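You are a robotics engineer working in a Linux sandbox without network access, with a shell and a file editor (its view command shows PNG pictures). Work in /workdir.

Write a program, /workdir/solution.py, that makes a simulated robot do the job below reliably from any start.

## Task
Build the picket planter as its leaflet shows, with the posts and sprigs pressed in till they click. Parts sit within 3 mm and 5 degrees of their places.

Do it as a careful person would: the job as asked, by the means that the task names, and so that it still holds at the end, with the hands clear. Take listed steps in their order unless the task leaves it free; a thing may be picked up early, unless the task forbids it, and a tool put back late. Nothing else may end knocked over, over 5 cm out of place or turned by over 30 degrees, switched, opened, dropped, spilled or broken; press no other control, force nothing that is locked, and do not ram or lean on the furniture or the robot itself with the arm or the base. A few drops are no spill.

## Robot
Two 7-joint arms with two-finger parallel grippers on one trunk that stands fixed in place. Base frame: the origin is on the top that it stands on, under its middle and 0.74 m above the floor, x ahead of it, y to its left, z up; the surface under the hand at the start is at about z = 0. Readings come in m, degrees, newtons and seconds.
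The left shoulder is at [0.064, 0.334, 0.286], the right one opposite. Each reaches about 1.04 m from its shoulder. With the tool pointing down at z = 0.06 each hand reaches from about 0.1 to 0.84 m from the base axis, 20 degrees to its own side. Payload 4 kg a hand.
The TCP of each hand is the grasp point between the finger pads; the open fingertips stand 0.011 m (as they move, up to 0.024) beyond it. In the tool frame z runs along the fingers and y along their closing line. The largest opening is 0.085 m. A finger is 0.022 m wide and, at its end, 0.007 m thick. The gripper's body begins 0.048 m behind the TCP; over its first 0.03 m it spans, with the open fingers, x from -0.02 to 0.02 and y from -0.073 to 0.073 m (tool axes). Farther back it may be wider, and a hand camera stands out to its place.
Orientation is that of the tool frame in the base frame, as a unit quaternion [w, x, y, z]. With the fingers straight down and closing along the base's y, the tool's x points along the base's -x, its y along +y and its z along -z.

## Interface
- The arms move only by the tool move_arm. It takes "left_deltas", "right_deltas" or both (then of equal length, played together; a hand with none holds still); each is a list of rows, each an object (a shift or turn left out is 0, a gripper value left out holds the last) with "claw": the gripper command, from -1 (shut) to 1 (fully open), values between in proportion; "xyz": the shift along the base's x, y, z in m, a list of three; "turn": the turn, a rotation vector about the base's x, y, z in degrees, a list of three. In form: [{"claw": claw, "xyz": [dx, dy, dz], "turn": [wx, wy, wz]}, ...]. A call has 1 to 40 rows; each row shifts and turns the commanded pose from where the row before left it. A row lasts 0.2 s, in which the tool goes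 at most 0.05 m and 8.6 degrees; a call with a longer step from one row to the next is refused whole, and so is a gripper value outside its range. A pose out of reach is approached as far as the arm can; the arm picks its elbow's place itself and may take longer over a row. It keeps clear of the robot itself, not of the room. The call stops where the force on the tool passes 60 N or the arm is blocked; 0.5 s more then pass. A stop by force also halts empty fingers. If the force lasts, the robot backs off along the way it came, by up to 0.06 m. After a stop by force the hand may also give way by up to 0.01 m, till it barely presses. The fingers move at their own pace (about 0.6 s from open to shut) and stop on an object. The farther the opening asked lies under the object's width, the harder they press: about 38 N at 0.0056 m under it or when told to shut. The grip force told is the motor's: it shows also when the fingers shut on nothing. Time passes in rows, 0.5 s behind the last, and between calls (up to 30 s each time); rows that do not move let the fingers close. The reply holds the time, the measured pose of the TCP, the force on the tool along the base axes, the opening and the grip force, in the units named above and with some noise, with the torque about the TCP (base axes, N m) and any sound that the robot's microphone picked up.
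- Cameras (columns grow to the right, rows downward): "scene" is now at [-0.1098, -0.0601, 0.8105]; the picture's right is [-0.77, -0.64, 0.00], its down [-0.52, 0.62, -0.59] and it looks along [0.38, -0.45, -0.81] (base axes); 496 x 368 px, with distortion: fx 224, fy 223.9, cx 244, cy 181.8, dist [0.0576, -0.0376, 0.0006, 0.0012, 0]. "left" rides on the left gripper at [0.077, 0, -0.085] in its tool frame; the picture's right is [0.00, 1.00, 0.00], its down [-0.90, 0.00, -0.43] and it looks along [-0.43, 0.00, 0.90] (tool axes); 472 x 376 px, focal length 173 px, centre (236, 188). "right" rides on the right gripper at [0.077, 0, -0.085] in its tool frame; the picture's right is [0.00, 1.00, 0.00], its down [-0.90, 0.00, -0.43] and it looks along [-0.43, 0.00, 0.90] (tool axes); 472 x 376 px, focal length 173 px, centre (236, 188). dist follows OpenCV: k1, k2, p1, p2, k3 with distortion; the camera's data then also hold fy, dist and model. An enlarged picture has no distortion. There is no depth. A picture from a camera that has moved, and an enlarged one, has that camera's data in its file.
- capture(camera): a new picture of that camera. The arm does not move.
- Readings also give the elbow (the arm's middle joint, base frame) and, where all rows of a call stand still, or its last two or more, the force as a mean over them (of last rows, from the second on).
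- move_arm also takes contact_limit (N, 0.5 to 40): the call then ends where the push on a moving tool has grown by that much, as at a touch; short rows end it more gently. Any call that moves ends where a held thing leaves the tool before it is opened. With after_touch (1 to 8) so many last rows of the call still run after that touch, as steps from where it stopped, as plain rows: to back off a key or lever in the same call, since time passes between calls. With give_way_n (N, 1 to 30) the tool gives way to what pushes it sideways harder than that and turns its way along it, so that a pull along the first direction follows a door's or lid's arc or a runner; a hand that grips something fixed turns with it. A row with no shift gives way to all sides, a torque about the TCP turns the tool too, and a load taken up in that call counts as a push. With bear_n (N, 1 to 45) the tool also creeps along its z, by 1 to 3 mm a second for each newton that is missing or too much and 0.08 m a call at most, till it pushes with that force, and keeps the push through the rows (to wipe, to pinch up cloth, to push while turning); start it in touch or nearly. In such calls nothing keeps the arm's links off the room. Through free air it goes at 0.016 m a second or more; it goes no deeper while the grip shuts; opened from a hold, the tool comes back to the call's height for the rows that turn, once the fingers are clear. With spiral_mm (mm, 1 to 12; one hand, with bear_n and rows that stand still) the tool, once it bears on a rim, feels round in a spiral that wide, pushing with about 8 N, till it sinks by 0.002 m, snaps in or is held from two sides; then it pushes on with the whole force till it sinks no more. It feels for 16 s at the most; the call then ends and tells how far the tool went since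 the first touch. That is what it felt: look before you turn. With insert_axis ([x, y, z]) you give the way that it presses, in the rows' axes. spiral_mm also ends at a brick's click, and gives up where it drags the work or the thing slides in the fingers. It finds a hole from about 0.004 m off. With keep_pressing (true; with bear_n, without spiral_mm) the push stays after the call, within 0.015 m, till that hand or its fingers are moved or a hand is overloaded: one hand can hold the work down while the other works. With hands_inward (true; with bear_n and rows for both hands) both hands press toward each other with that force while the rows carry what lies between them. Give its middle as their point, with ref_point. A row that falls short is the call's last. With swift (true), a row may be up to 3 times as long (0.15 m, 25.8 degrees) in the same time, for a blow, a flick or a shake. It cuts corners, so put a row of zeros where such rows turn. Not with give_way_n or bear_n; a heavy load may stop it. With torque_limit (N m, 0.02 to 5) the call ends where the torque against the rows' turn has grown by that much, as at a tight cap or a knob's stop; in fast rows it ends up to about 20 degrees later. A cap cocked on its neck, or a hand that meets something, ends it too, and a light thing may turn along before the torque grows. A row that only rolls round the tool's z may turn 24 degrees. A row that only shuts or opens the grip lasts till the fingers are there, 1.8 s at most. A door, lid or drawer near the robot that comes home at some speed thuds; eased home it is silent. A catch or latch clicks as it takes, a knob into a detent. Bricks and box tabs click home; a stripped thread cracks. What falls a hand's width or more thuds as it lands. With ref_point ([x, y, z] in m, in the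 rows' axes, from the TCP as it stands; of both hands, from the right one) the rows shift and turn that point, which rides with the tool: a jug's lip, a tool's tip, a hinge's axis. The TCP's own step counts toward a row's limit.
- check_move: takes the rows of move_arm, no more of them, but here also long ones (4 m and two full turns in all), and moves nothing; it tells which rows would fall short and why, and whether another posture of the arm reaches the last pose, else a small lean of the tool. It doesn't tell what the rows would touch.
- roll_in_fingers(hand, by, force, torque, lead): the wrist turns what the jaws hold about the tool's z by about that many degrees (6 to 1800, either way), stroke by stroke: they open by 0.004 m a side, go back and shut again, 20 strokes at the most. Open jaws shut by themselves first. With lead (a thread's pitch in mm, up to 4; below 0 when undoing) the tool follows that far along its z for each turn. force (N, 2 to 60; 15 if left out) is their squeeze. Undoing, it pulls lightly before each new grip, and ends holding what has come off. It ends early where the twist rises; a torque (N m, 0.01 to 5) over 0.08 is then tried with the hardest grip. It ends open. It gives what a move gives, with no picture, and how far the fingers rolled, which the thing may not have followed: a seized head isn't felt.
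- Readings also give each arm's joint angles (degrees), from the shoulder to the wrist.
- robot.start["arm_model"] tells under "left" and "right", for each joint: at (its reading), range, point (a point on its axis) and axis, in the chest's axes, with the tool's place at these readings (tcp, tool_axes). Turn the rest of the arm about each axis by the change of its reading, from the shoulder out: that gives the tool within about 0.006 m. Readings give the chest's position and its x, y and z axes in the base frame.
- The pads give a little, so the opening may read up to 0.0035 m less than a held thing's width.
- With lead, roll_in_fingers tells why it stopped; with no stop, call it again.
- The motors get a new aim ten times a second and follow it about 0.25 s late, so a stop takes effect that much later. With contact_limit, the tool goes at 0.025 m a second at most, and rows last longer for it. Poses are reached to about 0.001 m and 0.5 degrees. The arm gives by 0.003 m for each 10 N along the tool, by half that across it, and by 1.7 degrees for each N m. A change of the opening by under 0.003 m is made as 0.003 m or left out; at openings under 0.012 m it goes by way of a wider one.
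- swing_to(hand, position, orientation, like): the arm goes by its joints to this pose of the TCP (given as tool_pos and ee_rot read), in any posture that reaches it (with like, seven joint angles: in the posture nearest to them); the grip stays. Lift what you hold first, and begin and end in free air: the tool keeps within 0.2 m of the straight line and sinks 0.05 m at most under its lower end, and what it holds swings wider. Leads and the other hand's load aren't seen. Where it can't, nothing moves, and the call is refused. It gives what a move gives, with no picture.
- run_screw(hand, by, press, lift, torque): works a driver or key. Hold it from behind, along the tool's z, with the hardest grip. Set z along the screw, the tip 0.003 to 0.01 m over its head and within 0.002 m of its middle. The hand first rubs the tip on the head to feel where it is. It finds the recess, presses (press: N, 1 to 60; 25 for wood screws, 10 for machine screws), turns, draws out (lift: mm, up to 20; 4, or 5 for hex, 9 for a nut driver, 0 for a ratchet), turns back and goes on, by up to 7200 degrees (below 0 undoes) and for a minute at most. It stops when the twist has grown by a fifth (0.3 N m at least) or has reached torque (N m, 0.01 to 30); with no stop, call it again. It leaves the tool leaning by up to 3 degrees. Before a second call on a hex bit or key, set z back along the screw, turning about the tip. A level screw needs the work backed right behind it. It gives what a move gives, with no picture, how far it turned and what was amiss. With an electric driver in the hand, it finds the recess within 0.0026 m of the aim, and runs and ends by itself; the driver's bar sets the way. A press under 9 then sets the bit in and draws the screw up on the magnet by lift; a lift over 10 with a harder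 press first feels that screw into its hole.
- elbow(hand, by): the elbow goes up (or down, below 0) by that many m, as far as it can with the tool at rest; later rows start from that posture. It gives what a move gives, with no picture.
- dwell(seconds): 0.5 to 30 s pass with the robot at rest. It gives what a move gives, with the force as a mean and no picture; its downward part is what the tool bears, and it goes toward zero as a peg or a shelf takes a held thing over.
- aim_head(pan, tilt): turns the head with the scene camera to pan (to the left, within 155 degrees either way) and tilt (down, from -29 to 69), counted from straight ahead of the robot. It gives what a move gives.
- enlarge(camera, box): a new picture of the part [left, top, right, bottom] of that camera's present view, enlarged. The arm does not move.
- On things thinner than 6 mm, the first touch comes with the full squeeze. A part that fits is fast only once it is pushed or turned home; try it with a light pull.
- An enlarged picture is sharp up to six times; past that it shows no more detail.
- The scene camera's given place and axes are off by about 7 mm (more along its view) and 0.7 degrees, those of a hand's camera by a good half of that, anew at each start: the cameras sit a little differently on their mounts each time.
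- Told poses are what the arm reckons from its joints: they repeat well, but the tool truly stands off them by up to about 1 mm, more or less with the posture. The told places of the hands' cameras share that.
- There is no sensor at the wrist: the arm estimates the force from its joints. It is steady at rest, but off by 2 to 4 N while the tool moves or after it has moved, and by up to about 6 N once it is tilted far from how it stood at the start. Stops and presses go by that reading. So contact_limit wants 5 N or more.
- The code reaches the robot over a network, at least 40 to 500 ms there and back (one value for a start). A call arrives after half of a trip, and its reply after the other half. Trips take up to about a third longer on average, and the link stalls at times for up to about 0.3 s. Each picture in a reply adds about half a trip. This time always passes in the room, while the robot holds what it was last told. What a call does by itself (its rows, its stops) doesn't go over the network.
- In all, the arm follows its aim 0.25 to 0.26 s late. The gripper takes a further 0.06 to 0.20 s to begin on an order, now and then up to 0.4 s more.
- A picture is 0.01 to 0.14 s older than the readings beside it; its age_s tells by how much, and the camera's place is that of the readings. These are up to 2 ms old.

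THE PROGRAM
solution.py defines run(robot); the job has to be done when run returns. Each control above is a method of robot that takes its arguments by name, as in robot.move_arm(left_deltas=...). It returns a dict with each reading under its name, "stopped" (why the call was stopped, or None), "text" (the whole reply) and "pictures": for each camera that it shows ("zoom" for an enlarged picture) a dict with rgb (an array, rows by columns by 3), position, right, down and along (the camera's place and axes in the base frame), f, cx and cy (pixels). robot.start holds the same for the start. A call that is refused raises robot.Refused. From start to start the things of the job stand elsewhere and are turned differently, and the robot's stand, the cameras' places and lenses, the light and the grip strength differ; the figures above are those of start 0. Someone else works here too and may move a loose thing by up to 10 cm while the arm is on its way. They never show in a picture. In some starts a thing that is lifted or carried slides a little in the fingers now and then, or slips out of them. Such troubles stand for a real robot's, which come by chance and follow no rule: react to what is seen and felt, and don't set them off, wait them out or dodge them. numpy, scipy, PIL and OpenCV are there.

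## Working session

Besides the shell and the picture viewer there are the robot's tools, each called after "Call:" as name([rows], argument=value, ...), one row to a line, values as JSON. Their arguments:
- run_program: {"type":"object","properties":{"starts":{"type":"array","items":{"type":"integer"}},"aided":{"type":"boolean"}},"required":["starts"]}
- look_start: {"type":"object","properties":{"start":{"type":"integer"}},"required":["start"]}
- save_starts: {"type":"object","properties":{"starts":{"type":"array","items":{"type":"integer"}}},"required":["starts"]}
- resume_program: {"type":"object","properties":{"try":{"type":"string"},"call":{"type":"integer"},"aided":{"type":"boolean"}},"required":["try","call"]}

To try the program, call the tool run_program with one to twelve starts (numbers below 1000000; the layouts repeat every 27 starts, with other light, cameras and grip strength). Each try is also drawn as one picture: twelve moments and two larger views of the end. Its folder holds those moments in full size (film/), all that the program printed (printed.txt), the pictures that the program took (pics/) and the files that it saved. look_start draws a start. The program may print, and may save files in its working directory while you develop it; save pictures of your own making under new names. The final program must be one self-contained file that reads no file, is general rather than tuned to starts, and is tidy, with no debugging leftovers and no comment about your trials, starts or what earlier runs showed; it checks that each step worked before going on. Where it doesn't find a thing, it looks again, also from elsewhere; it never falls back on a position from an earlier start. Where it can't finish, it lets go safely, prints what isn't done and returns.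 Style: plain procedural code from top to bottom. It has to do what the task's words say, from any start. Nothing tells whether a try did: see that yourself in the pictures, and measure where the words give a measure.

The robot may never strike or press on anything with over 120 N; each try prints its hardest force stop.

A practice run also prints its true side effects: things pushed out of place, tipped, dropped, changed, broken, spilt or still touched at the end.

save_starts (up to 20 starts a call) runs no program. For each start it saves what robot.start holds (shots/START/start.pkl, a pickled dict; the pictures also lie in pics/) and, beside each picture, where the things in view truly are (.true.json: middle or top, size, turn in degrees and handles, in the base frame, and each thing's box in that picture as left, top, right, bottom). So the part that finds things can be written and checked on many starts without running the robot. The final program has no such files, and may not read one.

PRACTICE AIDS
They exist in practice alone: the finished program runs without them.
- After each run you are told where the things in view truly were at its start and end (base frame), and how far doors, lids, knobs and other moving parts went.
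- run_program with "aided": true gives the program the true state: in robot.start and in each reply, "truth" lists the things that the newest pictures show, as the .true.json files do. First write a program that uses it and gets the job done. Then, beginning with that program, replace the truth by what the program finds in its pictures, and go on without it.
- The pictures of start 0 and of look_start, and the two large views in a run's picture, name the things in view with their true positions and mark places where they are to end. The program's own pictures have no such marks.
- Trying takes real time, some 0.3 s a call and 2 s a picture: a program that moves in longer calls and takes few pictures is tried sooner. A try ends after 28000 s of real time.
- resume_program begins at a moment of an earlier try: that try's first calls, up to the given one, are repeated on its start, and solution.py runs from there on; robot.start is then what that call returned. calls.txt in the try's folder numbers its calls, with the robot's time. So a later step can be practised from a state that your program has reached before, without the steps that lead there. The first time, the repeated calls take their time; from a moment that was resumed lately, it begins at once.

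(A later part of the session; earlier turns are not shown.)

View /workdir/runs/047_start115/film.png

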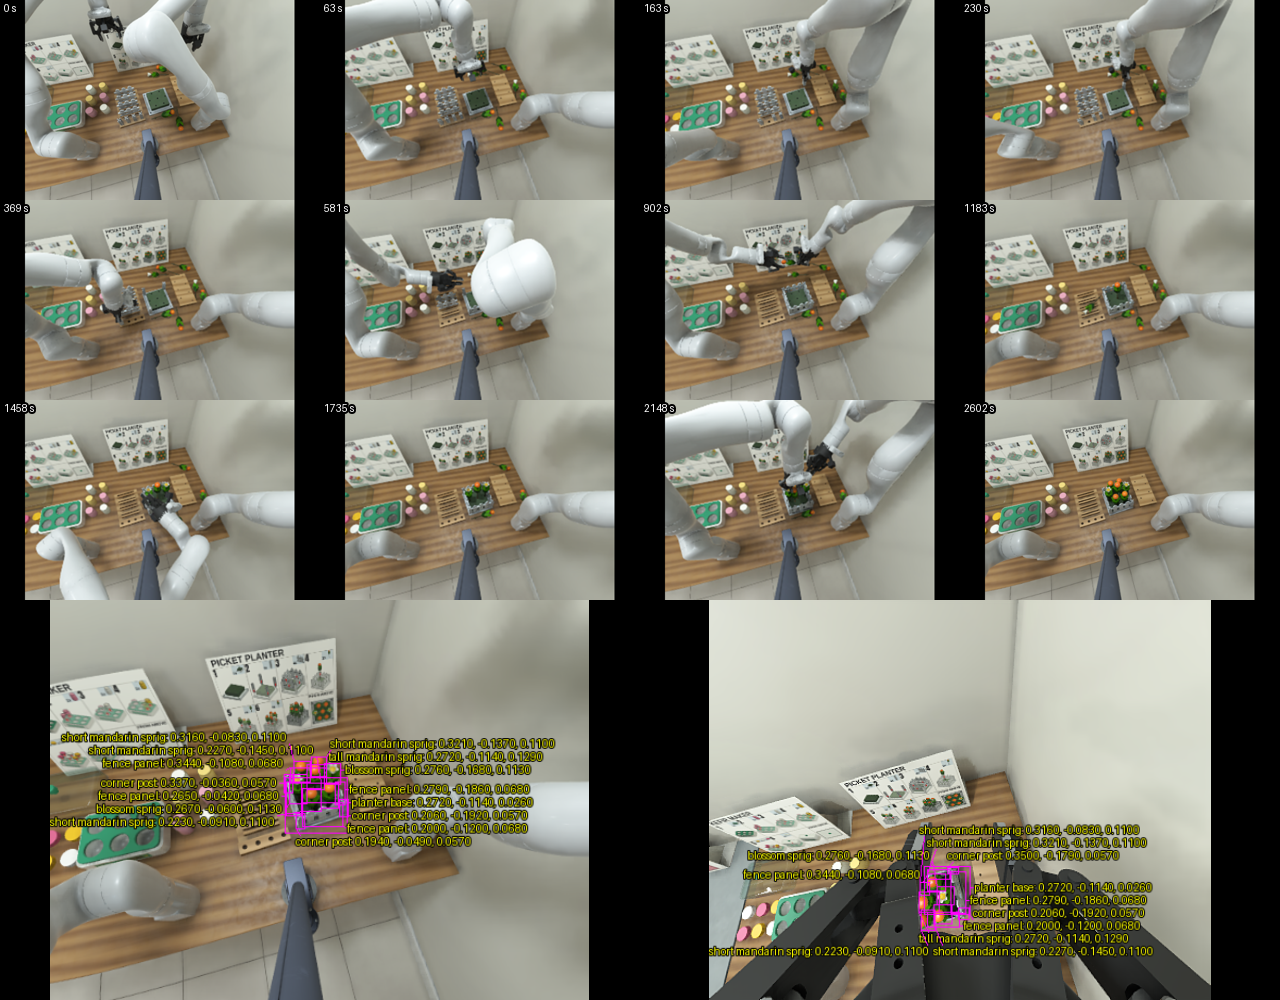

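Call:
run_program(starts=[124,125,126])

```text
start 124: the program ran to its end; ended at 2144 s after 796 calls; force stops 0; side effects: none; picture: runs/048_start124/film.png
truly, at the start (base frame, m): planter base middle [0.273, -0.151, 0.026], turned -90.0 degrees; fence panel middle [0.245, 0.071, 0.053], turned -81.0 degrees; fence panel middle [0.294, 0.079, 0.053], turned -81.0 degrees; fence panel middle [0.344, 0.087, 0.053], turned -81.0 degrees; fence panel middle [0.393, 0.095, 0.053], turned -81.0 degrees; corner post middle [0.18, 0.124, 0.058], turned -81.0 degrees; corner post middle [0.187, 0.082, 0.058], turned -81.0 degrees; corner post middle [0.194, 0.041, 0.058], turned -81.0 degrees; corner post middle [0.201, -0.001, 0.058], turned -81.0 degrees; tall mandarin sprig middle [0.459, -0.414, 0.017], turned 81.0 degrees; blossom sprig middle [0.381, -0.452, 0.018], turned -76.0 degrees; blossom sprig middle [0.219, -0.435, 0.018], turned -123.0 degrees; short mandarin sprig middle [0.402, -0.159, 0.025], turned 147.0 degrees; short mandarin sprig middle [0.116, -0.131, 0.025], turned 162.0 degrees; short mandarin sprig middle [0.457, -0.261, 0.025], turned 43.0 degrees; short mandarin sprig middle [0.492, -0.15, 0.025], turned 144.0 degrees
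truly, at the end (base frame, m): planter base middle [0.277, -0.11, 0.026], turned -78.0 degrees; fence panel middle [0.348, -0.096, 0.068], turned -78.0 degrees; fence panel middle [0.263, -0.04, 0.068], turned -168.0 degrees; fence panel middle [0.293, -0.181, 0.068], turned -168.0 degrees; fence panel middle [0.207, -0.126, 0.068], turned -78.0 degrees; corner post middle [0.332, -0.025, 0.057], turned -77.0 degrees; corner post middle [0.362, -0.166, 0.057], turned 12.0 degrees; corner post middle [0.221, -0.196, 0.057], turned 102.0 degrees; corner post middle [0.192, -0.055, 0.057], turned -78.0 degrees; tall mandarin sprig middle [0.277, -0.11, 0.129], turned 29.0 degrees; blossom sprig middle [0.266, -0.057, 0.113], turned 44.0 degrees; blossom sprig middle [0.288, -0.163, 0.113], turned 120.0 degrees; short mandarin sprig middle [0.328, -0.127, 0.11], turned -46.0 degrees; short mandarin sprig middle [0.237, -0.146, 0.11], turned 114.0 degrees; short mandarin sprig middle [0.317, -0.074, 0.11], turned -60.0 degrees; short mandarin sprig middle [0.226, -0.094, 0.11], turned -40.0 degrees
Trouble: the blossom is not as it was in the fingers.
Trouble: the blossom is not as it was in the fingers.
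The planter is built.

start 125: the program ran to its end; ended at 1790 s after 625 calls; force stops 0; side effects: none; picture: runs/048_start125/film.png
truly, at the start (base frame, m): planter base middle [0.23, -0.38, 0.026], turned -90.0 degrees; fence panel middle [0.191, -0.184, 0.053], turned -80.0 degrees; fence panel middle [0.24, -0.175, 0.053], turned -80.0 degrees; fence panel middle [0.289, -0.167, 0.053], turned -80.0 degrees; fence panel middle [0.339, -0.158, 0.053], turned -80.0 degrees; corner post middle [0.126, -0.131, 0.058], turned -80.0 degrees; corner post middle [0.133, -0.172, 0.058], turned -80.0 degrees; corner post middle [0.14, -0.214, 0.058], turned -80.0 degrees; corner post middle [0.147, -0.255, 0.058], turned -80.0 degrees; tall mandarin sprig middle [0.166, -0.698, 0.017], turned -100.0 degrees; blossom sprig middle [0.316, -0.642, 0.029], turned 40.0 degrees; blossom sprig middle [0.412, -0.647, 0.018], turned -4.0 degrees; short mandarin sprig middle [0.252, -0.685, 0.025], turned -101.0 degrees; short mandarin sprig middle [0.462, -0.528, 0.025], turned -54.0 degrees; short mandarin sprig middle [0.072, -0.516, 0.025], turned 26.0 degrees; short mandarin sprig middle [0.442, -0.384, 0.025], turned -16.0 degrees
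truly, at the end (base frame, m): planter base middle [0.231, -0.38, 0.026], turned -90.0 degrees; fence panel middle [0.231, -0.309, 0.068], turned 0.0 degrees; fence panel middle [0.231, -0.453, 0.068], turned 180.0 degrees; fence panel middle [0.303, -0.38, 0.068], turned 90.0 degrees; fence panel middle [0.158, -0.38, 0.068], turned -90.0 degrees; corner post middle [0.303, -0.452, 0.057], turned 180.0 degrees; corner post middle [0.303, -0.308, 0.057], turned -89.0 degrees; corner post middle [0.159, -0.308, 0.057], turned 179.0 degrees; tall mandarin sprig middle [0.231, -0.38, 0.129], turned -47.0 degrees; blossom sprig middle [0.231, -0.326, 0.113], turned -7.0 degrees; blossom sprig middle [0.231, -0.434, 0.113], turned 64.0 degrees; short mandarin sprig middle [0.184, -0.407, 0.11], turned -141.0 degrees; short mandarin sprig middle [0.184, -0.353, 0.11], turned -112.0 degrees; short mandarin sprig middle [0.277, -0.353, 0.11], turned -37.0 degrees; short mandarin sprig middle [0.277, -0.407, 0.11], turned 6.0 degrees
The planter is built.

start 126: the program ran to its end; ended at 2191 s after 818 calls; force stops 1, the hardest at 69 N; side effects: none; picture: runs/048_start126/film.png
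truly, at the start (base frame, m): planter base middle [0.245, -0.364, 0.026], turned -90.0 degrees; fence panel middle [0.307, -0.161, 0.053], turned -87.0 degrees; fence panel middle [0.357, -0.158, 0.053], turned -87.0 degrees; fence panel middle [0.407, -0.155, 0.053], turned -87.0 degrees; fence panel middle [0.457, -0.152, 0.053], turned -87.0 degrees; corner post middle [0.249, -0.102, 0.058], turned -87.0 degrees; corner post middle [0.251, -0.144, 0.058], turned -87.0 degrees; corner post middle [0.254, -0.186, 0.058], turned -87.0 degrees; corner post middle [0.256, -0.228, 0.058], turned -87.0 degrees; tall mandarin sprig middle [0.454, -0.409, 0.017], turned -102.0 degrees; blossom sprig middle [0.207, -0.662, 0.018], turned 91.0 degrees; blossom sprig middle [0.086, -0.523, 0.027], turned -138.0 degrees; short mandarin sprig middle [0.448, -0.517, 0.025], turned -143.0 degrees; short mandarin sprig middle [0.23, -0.595, 0.086], turned 90.0 degrees; short mandarin sprig middle [0.398, -0.662, 0.025], turned 62.0 degrees; short mandarin sprig middle [0.31, -0.642, 0.029], turned 30.0 degrees
truly, at the end (base frame, m): planter base middle [0.245, -0.364, 0.026], turned -90.0 degrees; fence panel middle [0.245, -0.293, 0.068], turned 0.0 degrees; fence panel middle [0.317, -0.365, 0.068], turned 89.0 degrees; fence panel middle [0.245, -0.436, 0.068], turned -180.0 degrees; fence panel middle [0.173, -0.364, 0.068], turned -90.0 degrees; corner post middle [0.317, -0.437, 0.057], turned -180.0 degrees; corner post middle [0.318, -0.293, 0.057], turned 179.0 degrees; corner post middle [0.173, -0.436, 0.057], turned -91.0 degrees; corner post middle [0.174, -0.292, 0.057], turned -90.0 degrees; tall mandarin sprig middle [0.245, -0.364, 0.129], turned 4.0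 degrees; blossom sprig middle [0.245, -0.31, 0.113], turned 156.0 degrees; blossom sprig middle [0.245, -0.418, 0.113], turned 115.0 degrees; short mandarin sprig middle [0.198, -0.391, 0.11], turned -108.0 degrees; short mandarin sprig middle [0.199, -0.337, 0.11], turned -136.0 degrees; short mandarin sprig middle [0.292, -0.392, 0.11], turned 47.0 degrees; short mandarin sprig middle [0.292, -0.338, 0.11], turned -76.0 degrees
Trouble: the fingers met something on their way to the part.
Trouble: the blossom is not where it was.
Trouble: the blossom is not where it was.
Trouble: the right arm was stopped on its way: stopped (right hand): the force on the tool passed its limit at 69 N (the readings are from after the stop); the commanded pose is now the measured one.
The planter is built.
```

View /workdir/runs/047_start115/film/07_1183s.png

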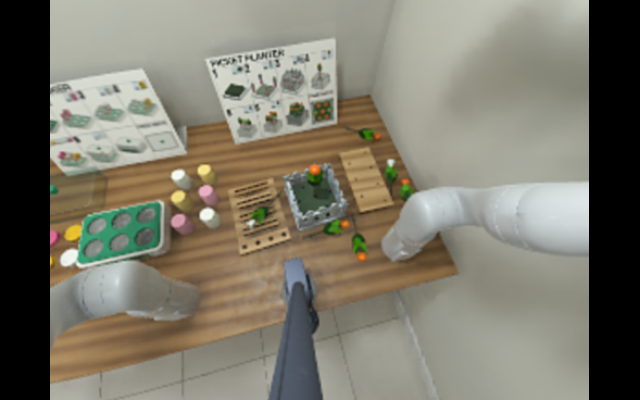

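```bash
cd /workdir && cat runs/048_start126/printed.txt; head -5 runs/048_start126/calls.txt; awk '{printf "%s:%s:%s ", $1,$2,substr($4,1,2)}' runs/048_start126/calls.txt | fold -w 220; ls runs/048_start126/film; ls runs/048_start126/pics | wc -l
```

```text
Trouble: the fingers met something on their way to the part.
Trouble: the blossom is not where it was.
Trouble: the blossom is not where it was.
Trouble: the right arm was stopped on its way: stopped (right hand): the force on the tool passed its limit at 69 N (the readings are from after the stop); the commanded pose is now the measured one.
The planter is built.
1 3.4 s swing_to
2 5.9 s swing_to
3 8.1 s swing_to
4 8.3 s enlarge
5 10.7 s swing_to
1:3.4:sw 2:5.9:sw 3:8.1:sw 4:8.3:en 5:10.7:sw 6:12.5:sw 7:12.7:en 8:15.2:sw 9:15.4:en 10:17.7:sw 11:17.9:en 12:22.3:sw 13:23.3:sw 14:23.5:en 15:25.8:sw 16:26.0:en 17:30.1:sw 18:30.3:en 19:35.6:sw 20:35.8:en 21:44.5:sw 22
:49.6:sw 23:49.8:en 24:52.8:sw 25:53.7:sw 26:57.6:sw 27:59.6:sw 28:59.8:en 29:65.3:sw 30:65.4:en 31:71.1:sw 32:71.2:en 33:104.4:sw 34:105.5:sw 35:106.9:mo 36:110.1:sw 37:111.1:sw 38:111.2:en 39:112.7:mo 40:115.8:mo 41:11
7.0:mo 42:118.7:mo 43:120.0:mo 44:122.5:sw 45:125.6:sw 46:130.1:sw 47:132.6:sw 48:132.8:en 49:133.1:en 50:134.9:mo 51:137.1:mo 52:137.3:en 53:137.6:en 54:139.3:mo 55:140.1:mo 56:143.7:mo 57:144.7:mo 58:145.8:mo 59:146.8:
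mo 60:147.9:mo 61:148.9:mo 62:149.8:mo 63:151.3:mo 64:152.8:mo 65:160.6:sw 66:162.7:sw 67:163.9:sw 68:165.2:mo 69:169.2:sw 70:169.4:en 71:170.9:mo 72:173.9:mo 73:175.0:mo 74:176.6:mo 75:177.9:mo 76:180.8:sw 77:183.1:sw 7
8:187.8:sw 79:190.4:sw 80:190.6:en 81:190.8:en 82:192.9:mo 83:195.1:mo 84:195.3:en 85:195.6:en 86:197.7:mo 87:198.5:mo 88:201.9:mo 89:202.9:mo 90:204.0:mo 91:205.0:mo 92:206.1:mo 93:207.1:mo 94:208.0:mo 95:209.5:mo 96:21
1.2:mo 97:216.1:sw 98:217.6:mo 99:219.6:sw 100:222.5:sw 101:222.7:en 102:224.3:mo 103:227.3:mo 104:228.4:mo 105:230.0:mo 106:231.3:mo 107:233.1:sw 108:239.6:sw 109:242.5:sw 110:244.9:sw 111:245.9:sw 112:247.9:sw 113:250.
4:sw 114:252.0:sw 115:252.2:en 116:252.4:en 117:254.9:mo 118:257.1:mo 119:257.3:en 120:257.5:en 121:259.6:mo 122:260.4:mo 123:262.6:mo 124:266.0:mo 125:267.1:mo 126:268.1:mo 127:269.2:mo 128:270.2:mo 129:271.3:mo 130:272
.4:mo 131:273.4:mo 132:274.5:mo 133:275.5:mo 134:276.6:mo 135:277.6:mo 136:278.7:mo 137:279.8:mo 138:280.8:mo 139:281.6:mo 140:281.8:en 141:282.1:en 142:284.9:mo 143:286.6:mo 144:288.6:sw 145:290.5:sw 146:293.5:sw 147:29
6.4:sw 148:300.5:sw 149:301.8:mo 150:303.3:sw 151:309.3:mo 152:310.4:mo 153:311.4:mo 154:312.5:mo 155:313.5:mo 156:314.6:mo 157:315.6:mo 158:316.8:mo 159:317.8:mo 160:318.9:mo 161:320.0:mo 162:321.0:mo 163:322.1:mo 164:3
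23.1:mo 165:324.2:mo 166:325.0:mo 167:326.5:mo 168:331.1:sw 169:333.5:sw 170:334.5:sw 171:335.9:mo 172:344.5:sw 173:344.7:en 174:346.2:mo 175:349.3:mo 176:350.5:mo 177:352.2:mo 178:353.4:mo 179:359.0:sw 180:361.6:sw 181:
366.4:sw 182:367.8:sw 183:368.0:en 184:368.2:en 185:370.6:mo 186:372.8:mo 187:373.0:en 188:373.2:en 189:375.5:mo 190:376.4:mo 191:379.8:mo 192:380.9:mo 193:381.9:mo 194:383.0:mo 195:383.9:mo 196:385.7:mo 197:387.2:mo 198
:396.1:sw 199:397.6:sw 200:398.6:mo 201:401.2:sw 202:403.9:sw 203:404.1:en 204:405.7:mo 205:408.8:mo 206:409.8:mo 207:411.4:mo 208:413.1:mo 209:416.0:sw 210:419.3:sw 211:424.8:sw 212:426.6:sw 213:426.7:en 214:427.0:en 21
5:431.2:mo 216:432.6:mo 217:432.8:en 218:433.1:en 219:436.0:mo 220:436.8:mo 221:442.7:mo 222:445.1:mo 223:446.1:mo 224:448.0:mo 225:448.1:en 226:448.4:en 227:457.3:sw 228:458.8:sw 229:460.1:mo 230:462.0:sw 231:465.2:sw 2
32:468.4:sw 233:468.6:en 234:470.3:mo 235:473.3:mo 236:474.4:mo 237:476.1:mo 238:477.4:mo 239:479.9:sw 240:481.8:sw 241:486.7:sw 242:489.7:sw 243:489.9:en 244:490.2:en 245:494.7:mo 246:496.0:mo 247:496.1:en 248:496.4:en 
249:500.6:mo 250:501.5:mo 251:507.3:mo 252:509.9:mo 253:511.0:mo 254:512.4:mo 255:512.6:en 256:512.8:en 257:523.5:sw 258:525.8:sw 259:526.9:sw 260:528.2:mo 261:533.7:sw 262:536.7:sw 263:536.9:en 264:538.4:mo 265:541.5:mo
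 266:542.7:mo 267:544.4:mo 268:545.8:mo 269:552.5:sw 270:559.4:sw 271:565.0:sw 272:568.3:sw 273:569.7:sw 274:569.9:en 275:570.1:en 276:575.5:mo 277:576.7:mo 278:576.9:en 279:577.1:en 280:581.6:mo 281:582.5:mo 282:588.5:m
o 283:590.9:mo 284:591.9:mo 285:593.6:mo 286:593.7:en 287:594.0:en 288:600.6:sw 289:601.7:sw 290:603.0:mo 291:606.6:sw 292:606.8:en 293:608.5:mo 294:611.5:mo 295:612.6:mo 296:614.4:mo 297:615.6:mo 298:618.3:sw 299:623.0:
sw 300:626.6:sw 301:629.0:sw 302:629.1:en 303:629.4:en 304:635.8:mo 305:637.0:mo 306:637.2:en 307:637.5:en 308:644.6:mo 309:645.5:mo 310:651.5:mo 311:653.8:mo 312:655.3:mo 313:656.9:mo 314:657.1:en 315:657.3:en 316:667.5
:sw 317:669.3:sw 318:670.3:sw 319:675.0:sw 320:675.1:en 321:680.3:mo 322:687.1:sw 323:687.2:en 324:689.6:mo 325:692.7:mo 326:693.8:mo 327:695.2:mo 328:696.5:mo 329:700.7:sw 330:701.8:mo 331:708.3:sw 332:708.5:en 333:708.
8:en 334:710.9:mo 335:714.0:mo 336:716.0:mo 337:717.2:mo 338:718.9:mo 339:722.3:sw 340:723.3:sw 341:726.8:sw 342:731.0:sw 343:732.8:sw 344:744.0:sw 345:745.2:sw 346:745.4:en 347:745.6:en 348:754.9:mo 349:758.5:mo 350:758
.7:en 351:759.0:en 352:766.9:mo 353:767.8:mo 354:772.0:mo 355:773.1:mo 356:774.0:mo 357:775.2:mo 358:776.9:mo 359:789.2:sw 360:794.5:sw 361:797.3:sw 362:799.5:sw 363:799.7:en 364:805.8:mo 365:808.2:sw 366:811.1:sw 367:81
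2.1:sw 368:812.3:en 369:817.0:mo 370:818.7:mo 371:819.8:mo 372:830.2:sw 373:830.3:en 374:836.6:sw 375:836.8:en 376:839.1:sw 377:839.3:en 378:841.6:sw 379:841.8:en 380:854.0:sw 381:855.9:sw 382:856.0:en 383:860.0:sw 384:8
60.2:en 385:868.5:sw 386:868.7:en 387:875.4:sw 388:875.5:en 389:881.6:sw 390:881.8:en 391:920.0:sw 392:920.2:en 393:927.2:mo 394:934.4:sw 395:934.5:en 396:939.0:mo 397:942.0:mo 398:943.0:mo 399:944.5:mo 400:945.8:mo 401:
950.0:sw 402:952.1:sw 403:955.0:sw 404:956.2:mo 405:961.3:sw 406:963.5:sw 407:965.1:sw 408:966.3:sw 409:966.4:en 410:966.7:en 411:969.4:mo 412:972.5:mo 413:973.5:mo 414:974.5:mo 415:976.2:mo 416:981.3:sw 417:985.2:sw 418
:990.0:sw 419:991.3:mo 420:995.2:sw 421:995.4:en 422:995.6:en 423:998.5:mo 424:1001.5:mo 425:1003.3:mo 426:1004.5:mo 427:1006.2:mo 428:1010.8:sw 429:1011.8:sw 430:1019.1:sw 431:1021.0:sw 432:1022.3:sw 433:1029.0:sw 434:1
029.2:en 435:1029.4:en 436:1043.0:mo 437:1046.5:mo 438:1046.6:en 439:1046.9:en 440:1060.5:mo 441:1061.4:mo 442:1065.8:mo 443:1066.6:mo 444:1068.1:mo 445:1069.6:mo 446:1076.8:sw 447:1077.9:sw 448:1081.3:sw 449:1084.9:sw 4
50:1085.1:en 451:1090.8:mo 452:1094.0:sw 453:1097.0:sw 454:1099.5:sw 455:1099.6:en 456:1105.8:sw 457:1106.8:sw 458:1108.3:sw 459:1110.9:sw 460:1114.1:sw 461:1119.2:sw 462:1121.4:sw 463:1124.9:sw 464:1125.0:en 465:1138.0:
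sw 466:1138.2:en 467:1141.5:sw 468:1141.7:en 469:1149.4:sw 470:1149.6:en 471:1153.5:sw 472:1153.7:en 473:1156.4:sw 474:1156.6:en 475:1159.9:sw 476:1160.0:en 477:1164.5:sw 478:1164.7:en 479:1168.5:sw 480:1168.6:en 481:119
9.8:mo 482:1202.4:sw 483:1202.6:en 484:1208.4:sw 485:1208.6:en 486:1212.4:sw 487:1212.6:en 488:1215.5:sw 489:1215.6:en 490:1219.7:sw 491:1219.8:en 492:1227.7:sw 493:1230.3:sw 494:1230.4:en 495:1237.3:sw 496:1243.4:sw 497
:1244.9:sw 498:1245.1:en 499:1249.3:sw 500:1249.4:en 501:1255.4:sw 502:1255.6:en 503:1261.2:sw 504:1261.4:en 505:1294.3:sw 506:1296.9:sw 507:1299.6:sw 508:1299.8:en 509:1305.2:mo 510:1309.2:sw 511:1314.5:sw 512:1317.9:sw
 513:1320.0:sw 514:1320.2:en 515:1324.6:mo 516:1327.7:mo 517:1329.0:mo 518:1330.6:mo 519:1331.8:mo 520:1338.0:sw 521:1339.2:sw 522:1340.3:sw 523:1345.5:sw 524:1350.4:mo 525:1355.0:sw 526:1355.1:en 527:1361.4:sw 528:1361.
6:en 529:1364.5:sw 530:1364.7:en 531:1367.7:sw 532:1367.9:en 533:1373.8:sw 534:1376.1:sw 535:1376.3:en 536:1379.3:sw 537:1379.4:en 538:1382.6:sw 539:1387.4:sw 540:1388.9:sw 541:1389.0:en 542:1399.3:sw 543:1399.4:en 544:1
404.0:sw 545:1404.1:en 546:1437.6:sw 547:1439.0:sw 548:1445.4:sw 549:1453.0:sw 550:1454.0:mo 551:1459.5:sw 552:1460.6:sw 553:1460.8:en 554:1461.1:en 555:1463.0:mo 556:1466.0:mo 557:1467.7:mo 558:1468.9:mo 559:1470.6:mo 5
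60:1475.2:sw 561:1476.2:sw 562:1478.1:sw 563:1479.8:sw 564:1486.1:sw 565:1486.2:en 566:1486.5:en 567:1501.4:mo 568:1505.1:mo 569:1505.2:en 570:1505.5:en 571:1519.7:mo 572:1520.5:mo 573:1524.8:mo 574:1525.8:mo 575:1526.7:
mo 576:1527.9:mo 577:1529.6:mo 578:1542.9:sw 579:1544.7:sw 580:1545.7:sw 581:1547.0:mo 582:1553.3:sw 583:1553.5:en 584:1555.0:mo 585:1558.2:mo 586:1559.4:mo 587:1560.9:mo 588:1562.1:mo 589:1565.2:sw 590:1566.7:sw 591:156
8.6:sw 592:1570.9:sw 593:1572.3:sw 594:1573.4:sw 595:1574.3:sw 596:1575.2:sw 597:1578.9:sw 598:1580.8:sw 599:1580.9:en 600:1581.2:en 601:1594.4:mo 602:1598.0:mo 603:1598.2:en 604:1598.5:en 605:1611.4:mo 606:1612.3:mo 607
:1616.7:mo 608:1617.6:mo 609:1618.8:mo 610:1621.0:mo 611:1633.9:sw 612:1635.6:sw 613:1636.6:sw 614:1638.8:sw 615:1641.6:sw 616:1641.7:en 617:1648.2:mo 618:1650.5:sw 619:1650.6:en 620:1653.0:mo 621:1656.0:mo 622:1657.3:mo
 623:1658.7:mo 624:1660.0:mo 625:1666.9:sw 626:1668.0:mo 627:1675.7:sw 628:1676.8:sw 629:1676.9:en 630:1677.2:en 631:1678.6:mo 632:1681.7:mo 633:1683.2:mo 634:1684.5:mo 635:1686.1:mo 636:1690.0:sw 637:1694.3:sw 638:1695.
7:mo 639:1699.1:sw 640:1699.2:en 641:1699.5:en 642:1701.7:mo 643:1704.7:mo 644:1707.0:mo 645:1708.3:mo 646:1709.9:mo 647:1714.5:sw 648:1721.7:sw 649:1725.6:sw 650:1726.6:sw 651:1727.7:sw 652:1736.4:sw 653:1738.8:sw 654:1
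738.9:en 655:1739.2:en 656:1760.4:mo 657:1764.0:mo 658:1764.2:en 659:1764.4:en 660:1782.3:mo 661:1783.2:mo 662:1787.3:mo 663:1788.3:mo 664:1789.4:mo 665:1790.2:mo 666:1791.3:mo 667:1792.8:mo 668:1801.0:sw 669:1802.4:sw 6
70:1807.2:sw 671:1807.4:en 672:1811.7:mo 673:1813.8:sw 674:1816.7:sw 675:1819.1:sw 676:1819.2:en 677:1821.6:mo 678:1824.7:mo 679:1826.4:mo 680:1828.1:mo 681:1829.3:mo 682:1835.5:sw 683:1836.9:mo 684:1842.0:sw 685:1844.4:
sw 686:1844.5:en 687:1844.8:en 688:1847.3:mo 689:1850.3:mo 690:1851.7:mo 691:1852.9:mo 692:1854.6:mo 693:1859.2:sw 694:1863.8:sw 695:1869.1:sw 696:1871.4:sw 697:1872.8:mo 698:1875.8:sw 699:1878.4:sw 700:1880.6:sw 701:188
1.9:sw 702:1886.1:sw 703:1887.5:sw 704:1887.7:en 705:1887.9:en 706:1889.5:mo 707:1892.5:mo 708:1894.1:mo 709:1895.5:mo 710:1897.2:mo 711:1901.8:sw 712:1902.8:sw 713:1907.0:sw 714:1908.7:sw 715:1912.4:sw 716:1913.4:sw 717
:1916.0:sw 718:1919.2:sw 719:1921.0:sw 720:1922.7:sw 721:1926.1:sw 722:1928.5:sw 723:1930.8:sw 724:1937.6:sw 725:1939.4:sw 726:1939.5:en 727:1939.8:en 728:1961.6:mo 729:1965.2:mo 730:1965.4:en 731:1965.6:en 732:1984.2:mo
 733:1985.0:mo 734:1989.3:mo 735:1990.2:mo 736:1991.4:mo 737:1993.1:mo 738:2001.0:sw 739:2003.5:sw 740:2004.6:sw 741:2006.4:sw 742:2008.2:sw 743:2008.3:en 744:2012.0:mo 745:2016.3:sw 746:2016.4:en 747:2018.9:mo 748:2022.
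0:mo 749:2023.5:mo 750:2025.2:mo 751:2026.5:mo 752:2030.5:sw 753:2032.0:sw 754:2033.5:sw 755:2035.1:sw 756:2036.7:sw 757:2038.9:sw 758:2040.3:mo 759:2043.0:sw 760:2044.7:sw 761:2046.5:sw 762:2048.9:sw 763:2050.7:sw 764:2
055.1:sw 765:2055.3:en 766:2055.6:en 767:2057.3:mo 768:2060.3:mo 769:2061.6:mo 770:2062.6:mo 771:2064.3:mo 772:2070.5:sw 773:2072.8:sw 774:2077.0:sw 775:2078.2:sw 776:2081.1:sw 777:2083.8:sw 778:2085.3:sw 779:2086.7:mo 7
80:2093.6:sw 781:2093.7:en 782:2094.0:en 783:2095.4:mo 784:2098.5:mo 785:2100.2:mo 786:2101.3:mo 787:2102.9:mo 788:2107.3:sw 789:2108.8:sw 790:2113.9:sw 791:2116.2:sw 792:2121.1:sw 793:2123.4:sw 794:2123.6:en 795:2123.9:
en 796:2145.5:mo 797:2149.2:mo 798:2149.3:en 799:2149.6:en 800:2170.7:mo 801:2171.6:mo 802:2176.1:mo 803:2177.0:mo 804:2178.1:mo 805:2179.8:mo 806:2184.1:sw 807:2186.5:sw 808:2187.6:sw 809:2190.2:sw 810:2191.2:sw 00_0s.png
01_50s.png
02_133s.png
03_190s.png
04_302s.png
05_473s.png
06_731s.png
07_969s.png
08_1200s.png
09_1438s.png
10_1789s.png
11_2191s.png
334
```

View /workdir/runs/048_start126/film.png

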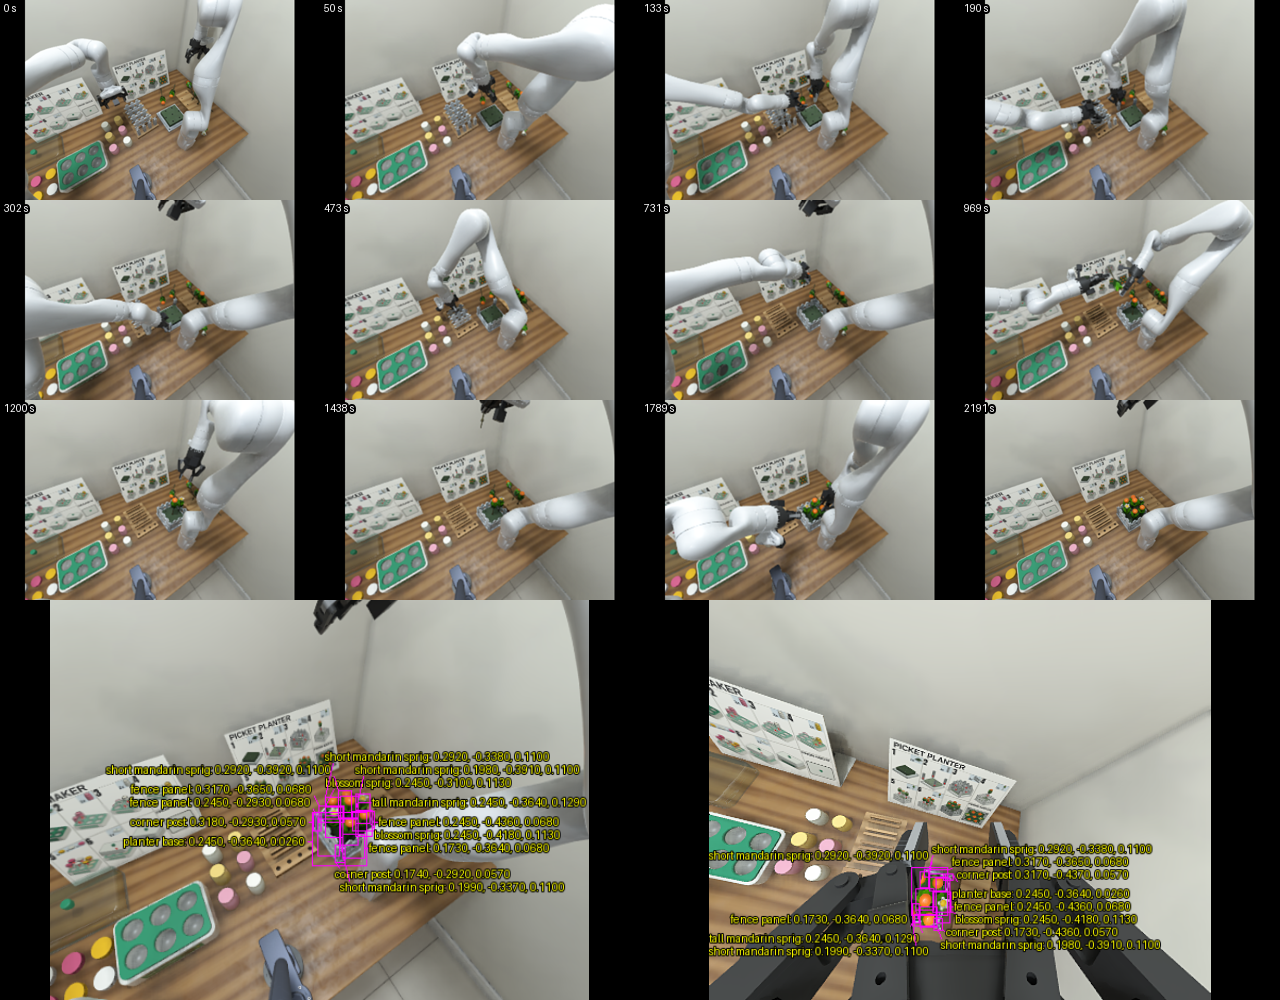

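View /workdir/runs/048_start124/film.png

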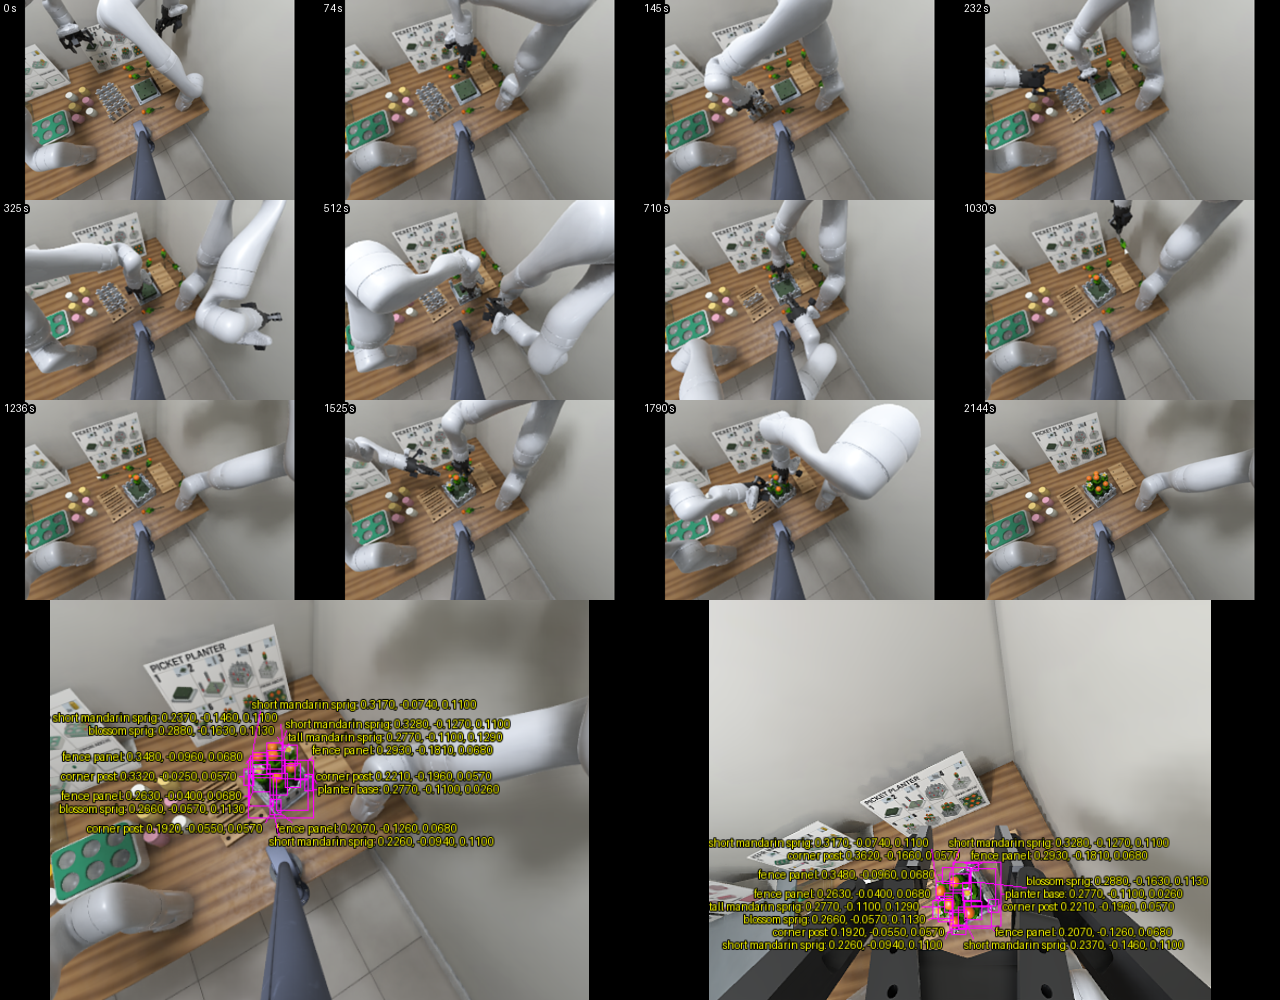

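```bash
cd /workdir && cat > solution.py <<'EOF'
import pickle
def run(robot):
    s = robot.start
    print({k: v for k, v in s.items() if k not in ('pictures', 'arm_model', 'truth')})
    pickle.dump(dict(s), open('state.pkl', 'wb'))
    for c in ('scene', 'right', 'left'):
        r = robot.capture(camera=c)
    print(r.get('truth'))
EOF
```

```text
(no output)
```

Call:
resume_program(try="048_start126", call=523, aided=true)

```text
start 126: the program ran to its end; ended at 1345 s after 3 calls; force stops 1, the hardest at 75 N; side effects: pp sprig1 is still touched; picture: runs/049_start126/film.png
truly, at the start (base frame, m): planter base middle [0.245, -0.364, 0.026], turned -90.0 degrees; fence panel middle [0.307, -0.161, 0.053], turned -87.0 degrees; fence panel middle [0.357, -0.158, 0.053], turned -87.0 degrees; fence panel middle [0.407, -0.155, 0.053], turned -87.0 degrees; fence panel middle [0.457, -0.152, 0.053], turned -87.0 degrees; corner post middle [0.249, -0.102, 0.058], turned -87.0 degrees; corner post middle [0.251, -0.144, 0.058], turned -87.0 degrees; corner post middle [0.254, -0.186, 0.058], turned -87.0 degrees; corner post middle [0.256, -0.228, 0.058], turned -87.0 degrees; tall mandarin sprig middle [0.454, -0.409, 0.017], turned -102.0 degrees; blossom sprig middle [0.207, -0.662, 0.018], turned 91.0 degrees; blossom sprig middle [0.086, -0.523, 0.027], turned -138.0 degrees; short mandarin sprig middle [0.448, -0.517, 0.025], turned -143.0 degrees; short mandarin sprig middle [0.23, -0.595, 0.086], turned 90.0 degrees; short mandarin sprig middle [0.398, -0.662, 0.025], turned 62.0 degrees; short mandarin sprig middle [0.31, -0.642, 0.029], turned 30.0 degrees
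truly, at the end (base frame, m): planter base middle [0.245, -0.365, 0.026], turned -90.0 degrees; fence panel middle [0.245, -0.293, 0.068], turned 0.0 degrees; fence panel middle [0.317, -0.365, 0.068], turned 89.0 degrees; fence panel middle [0.245, -0.437, 0.068], turned -180.0 degrees; fence panel middle [0.173, -0.365, 0.068], turned -90.0 degrees; corner post middle [0.317, -0.437, 0.057], turned -180.0 degrees; corner post middle [0.317, -0.293, 0.057], turned 179.0 degrees; corner post middle [0.173, -0.292, 0.057], turned -90.0 degrees; tall mandarin sprig middle [0.245, -0.365, 0.129], turned 4.0 degrees; blossom sprig middle [0.671, -0.241, 0.547], turned 179.0 degrees; blossom sprig middle [0.245, -0.419, 0.113], turned 115.0 degrees; short mandarin sprig middle [0.448, -0.517, 0.025], turned -143.0 degrees; short mandarin sprig middle [0.23, -0.595, 0.086], turned 90.0 degrees; short mandarin sprig middle [0.398, -0.662, 0.025], turned 62.0 degrees; short mandarin sprig middle [0.309, -0.642, 0.029], turned 30.0 degrees
[-0.0001, 1.0, -0.0009], [0.0001, 0.0009, 1.0]], 'head pan, tilt': [-31.4, 52.1], 'stops so far': '1, the hardest at 75 N', 'stopped (right hand)': 'the force on the tool passed its limit at 75 N (the readings are from after the stop); the commanded pose is now the measured one'}
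[{'name': 'planter base', 'centre': [0.245, -0.365, 0.026], 'size': [0.168, 0.168, 0.052], 'yaw': -90.0, 'tilt': 0, 'foot_top_z': [0.0, 0.052]}, {'name': 'fence panel', 'centre': [0.245, -0.293, 0.068], 'size': [0.133, 0.008, 0.098], 'yaw': 0.0, 'tilt': 0, 'foot_top_z': [0.019, 0.117]}, {'name': 'fence panel', 'centre': [0.317, -0.365, 0.068], 'size': [0.133, 0.008, 0.098], 'yaw': 89.0, 'tilt': 0, 'foot_top_z': [0.019, 0.117]}, {'name': 'fence panel', 'centre': [0.245, -0.437, 0.068], 'size': [0.133, 0.008, 0.098], 'yaw': -180.0, 'tilt': 0, 'foot_top_z': [0.019, 0.117]}, {'name': 'fence panel', 'centre': [0.173, -0.365, 0.068], 'size': [0.133, 0.008, 0.098], 'yaw': -90.0, 'tilt': 0, 'foot_top_z': [0.019, 0.117]}, {'name': 'corner post', 'centre': [0.317, -0.437, 0.057], 'size': [0.018, 0.018, 0.103], 'yaw': -180.0, 'tilt': 0, 'foot_top_z': [0.005, 0.108]}, {'name': 'corner post', 'centre': [0.317, -0.293, 0.057], 'size': [0.018, 0.018, 0.103], 'yaw': 179.0, 'tilt': 0, 'foot_top_z': [0.005, 0.108]}, {'name': 'corner post', 'centre': [0.173, -0.292, 0.057], 'size': [0.018, 0.018, 0.103], 'yaw': -90.0, 'tilt': 0, 'foot_top_z': [0.005, 0.108]}, {'name': 'tall mandarin sprig', 'centre': [0.245, -0.365, 0.129], 'size': [0.052, 0.052, 0.197], 'yaw': 4.0, 'tilt': 0, 'foot_top_z': [0.03, 0.227]}, {'name': 'blossom sprig', 'centre': [0.671, -0.241, 0.548], 'size': [0.052, 0.052, 0.165], 'yaw': 179.0, 'tilt': 73, 'foot_top_z': [0.49, 0.607]}, {'name': 'blossom sprig', 'centre': [0.245, -0.419, 0.113], 'size': [0.052, 0.052, 0.165], 'yaw': 115.0, 'tilt': 0, 'foot_top_z': [0.03, 0.196]}, {'name': 'short mandarin sprig', 'centre': [0.448, -0.517, 0.025], 'size': [0.052, 0.052, 0.159], 'yaw': -143.0, 'tilt': 91, 'foot_top_z': [-0.01, 0.061]}, {'name': 'short mandarin sprig', 'centre':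 [0.23, -0.595, 0.086], 'size': [0.052, 0.052, 0.159], 'yaw': 90.0, 'tilt': 0, 'foot_top_z': [0.006, 0.165]}, {'name': 'short mandarin sprig', 'centre': [0.398, -0.662, 0.025], 'size': [0.052, 0.052, 0.159], 'yaw': 62.0, 'tilt': 91, 'foot_top_z': [-0.01, 0.061]}, {'name': 'short mandarin sprig', 'centre': [0.309, -0.642, 0.029], 'size': [0.052, 0.052, 0.159], 'yaw': 30.0, 'tilt': 96, 'foot_top_z': [-0.014, 0.072]}]
```

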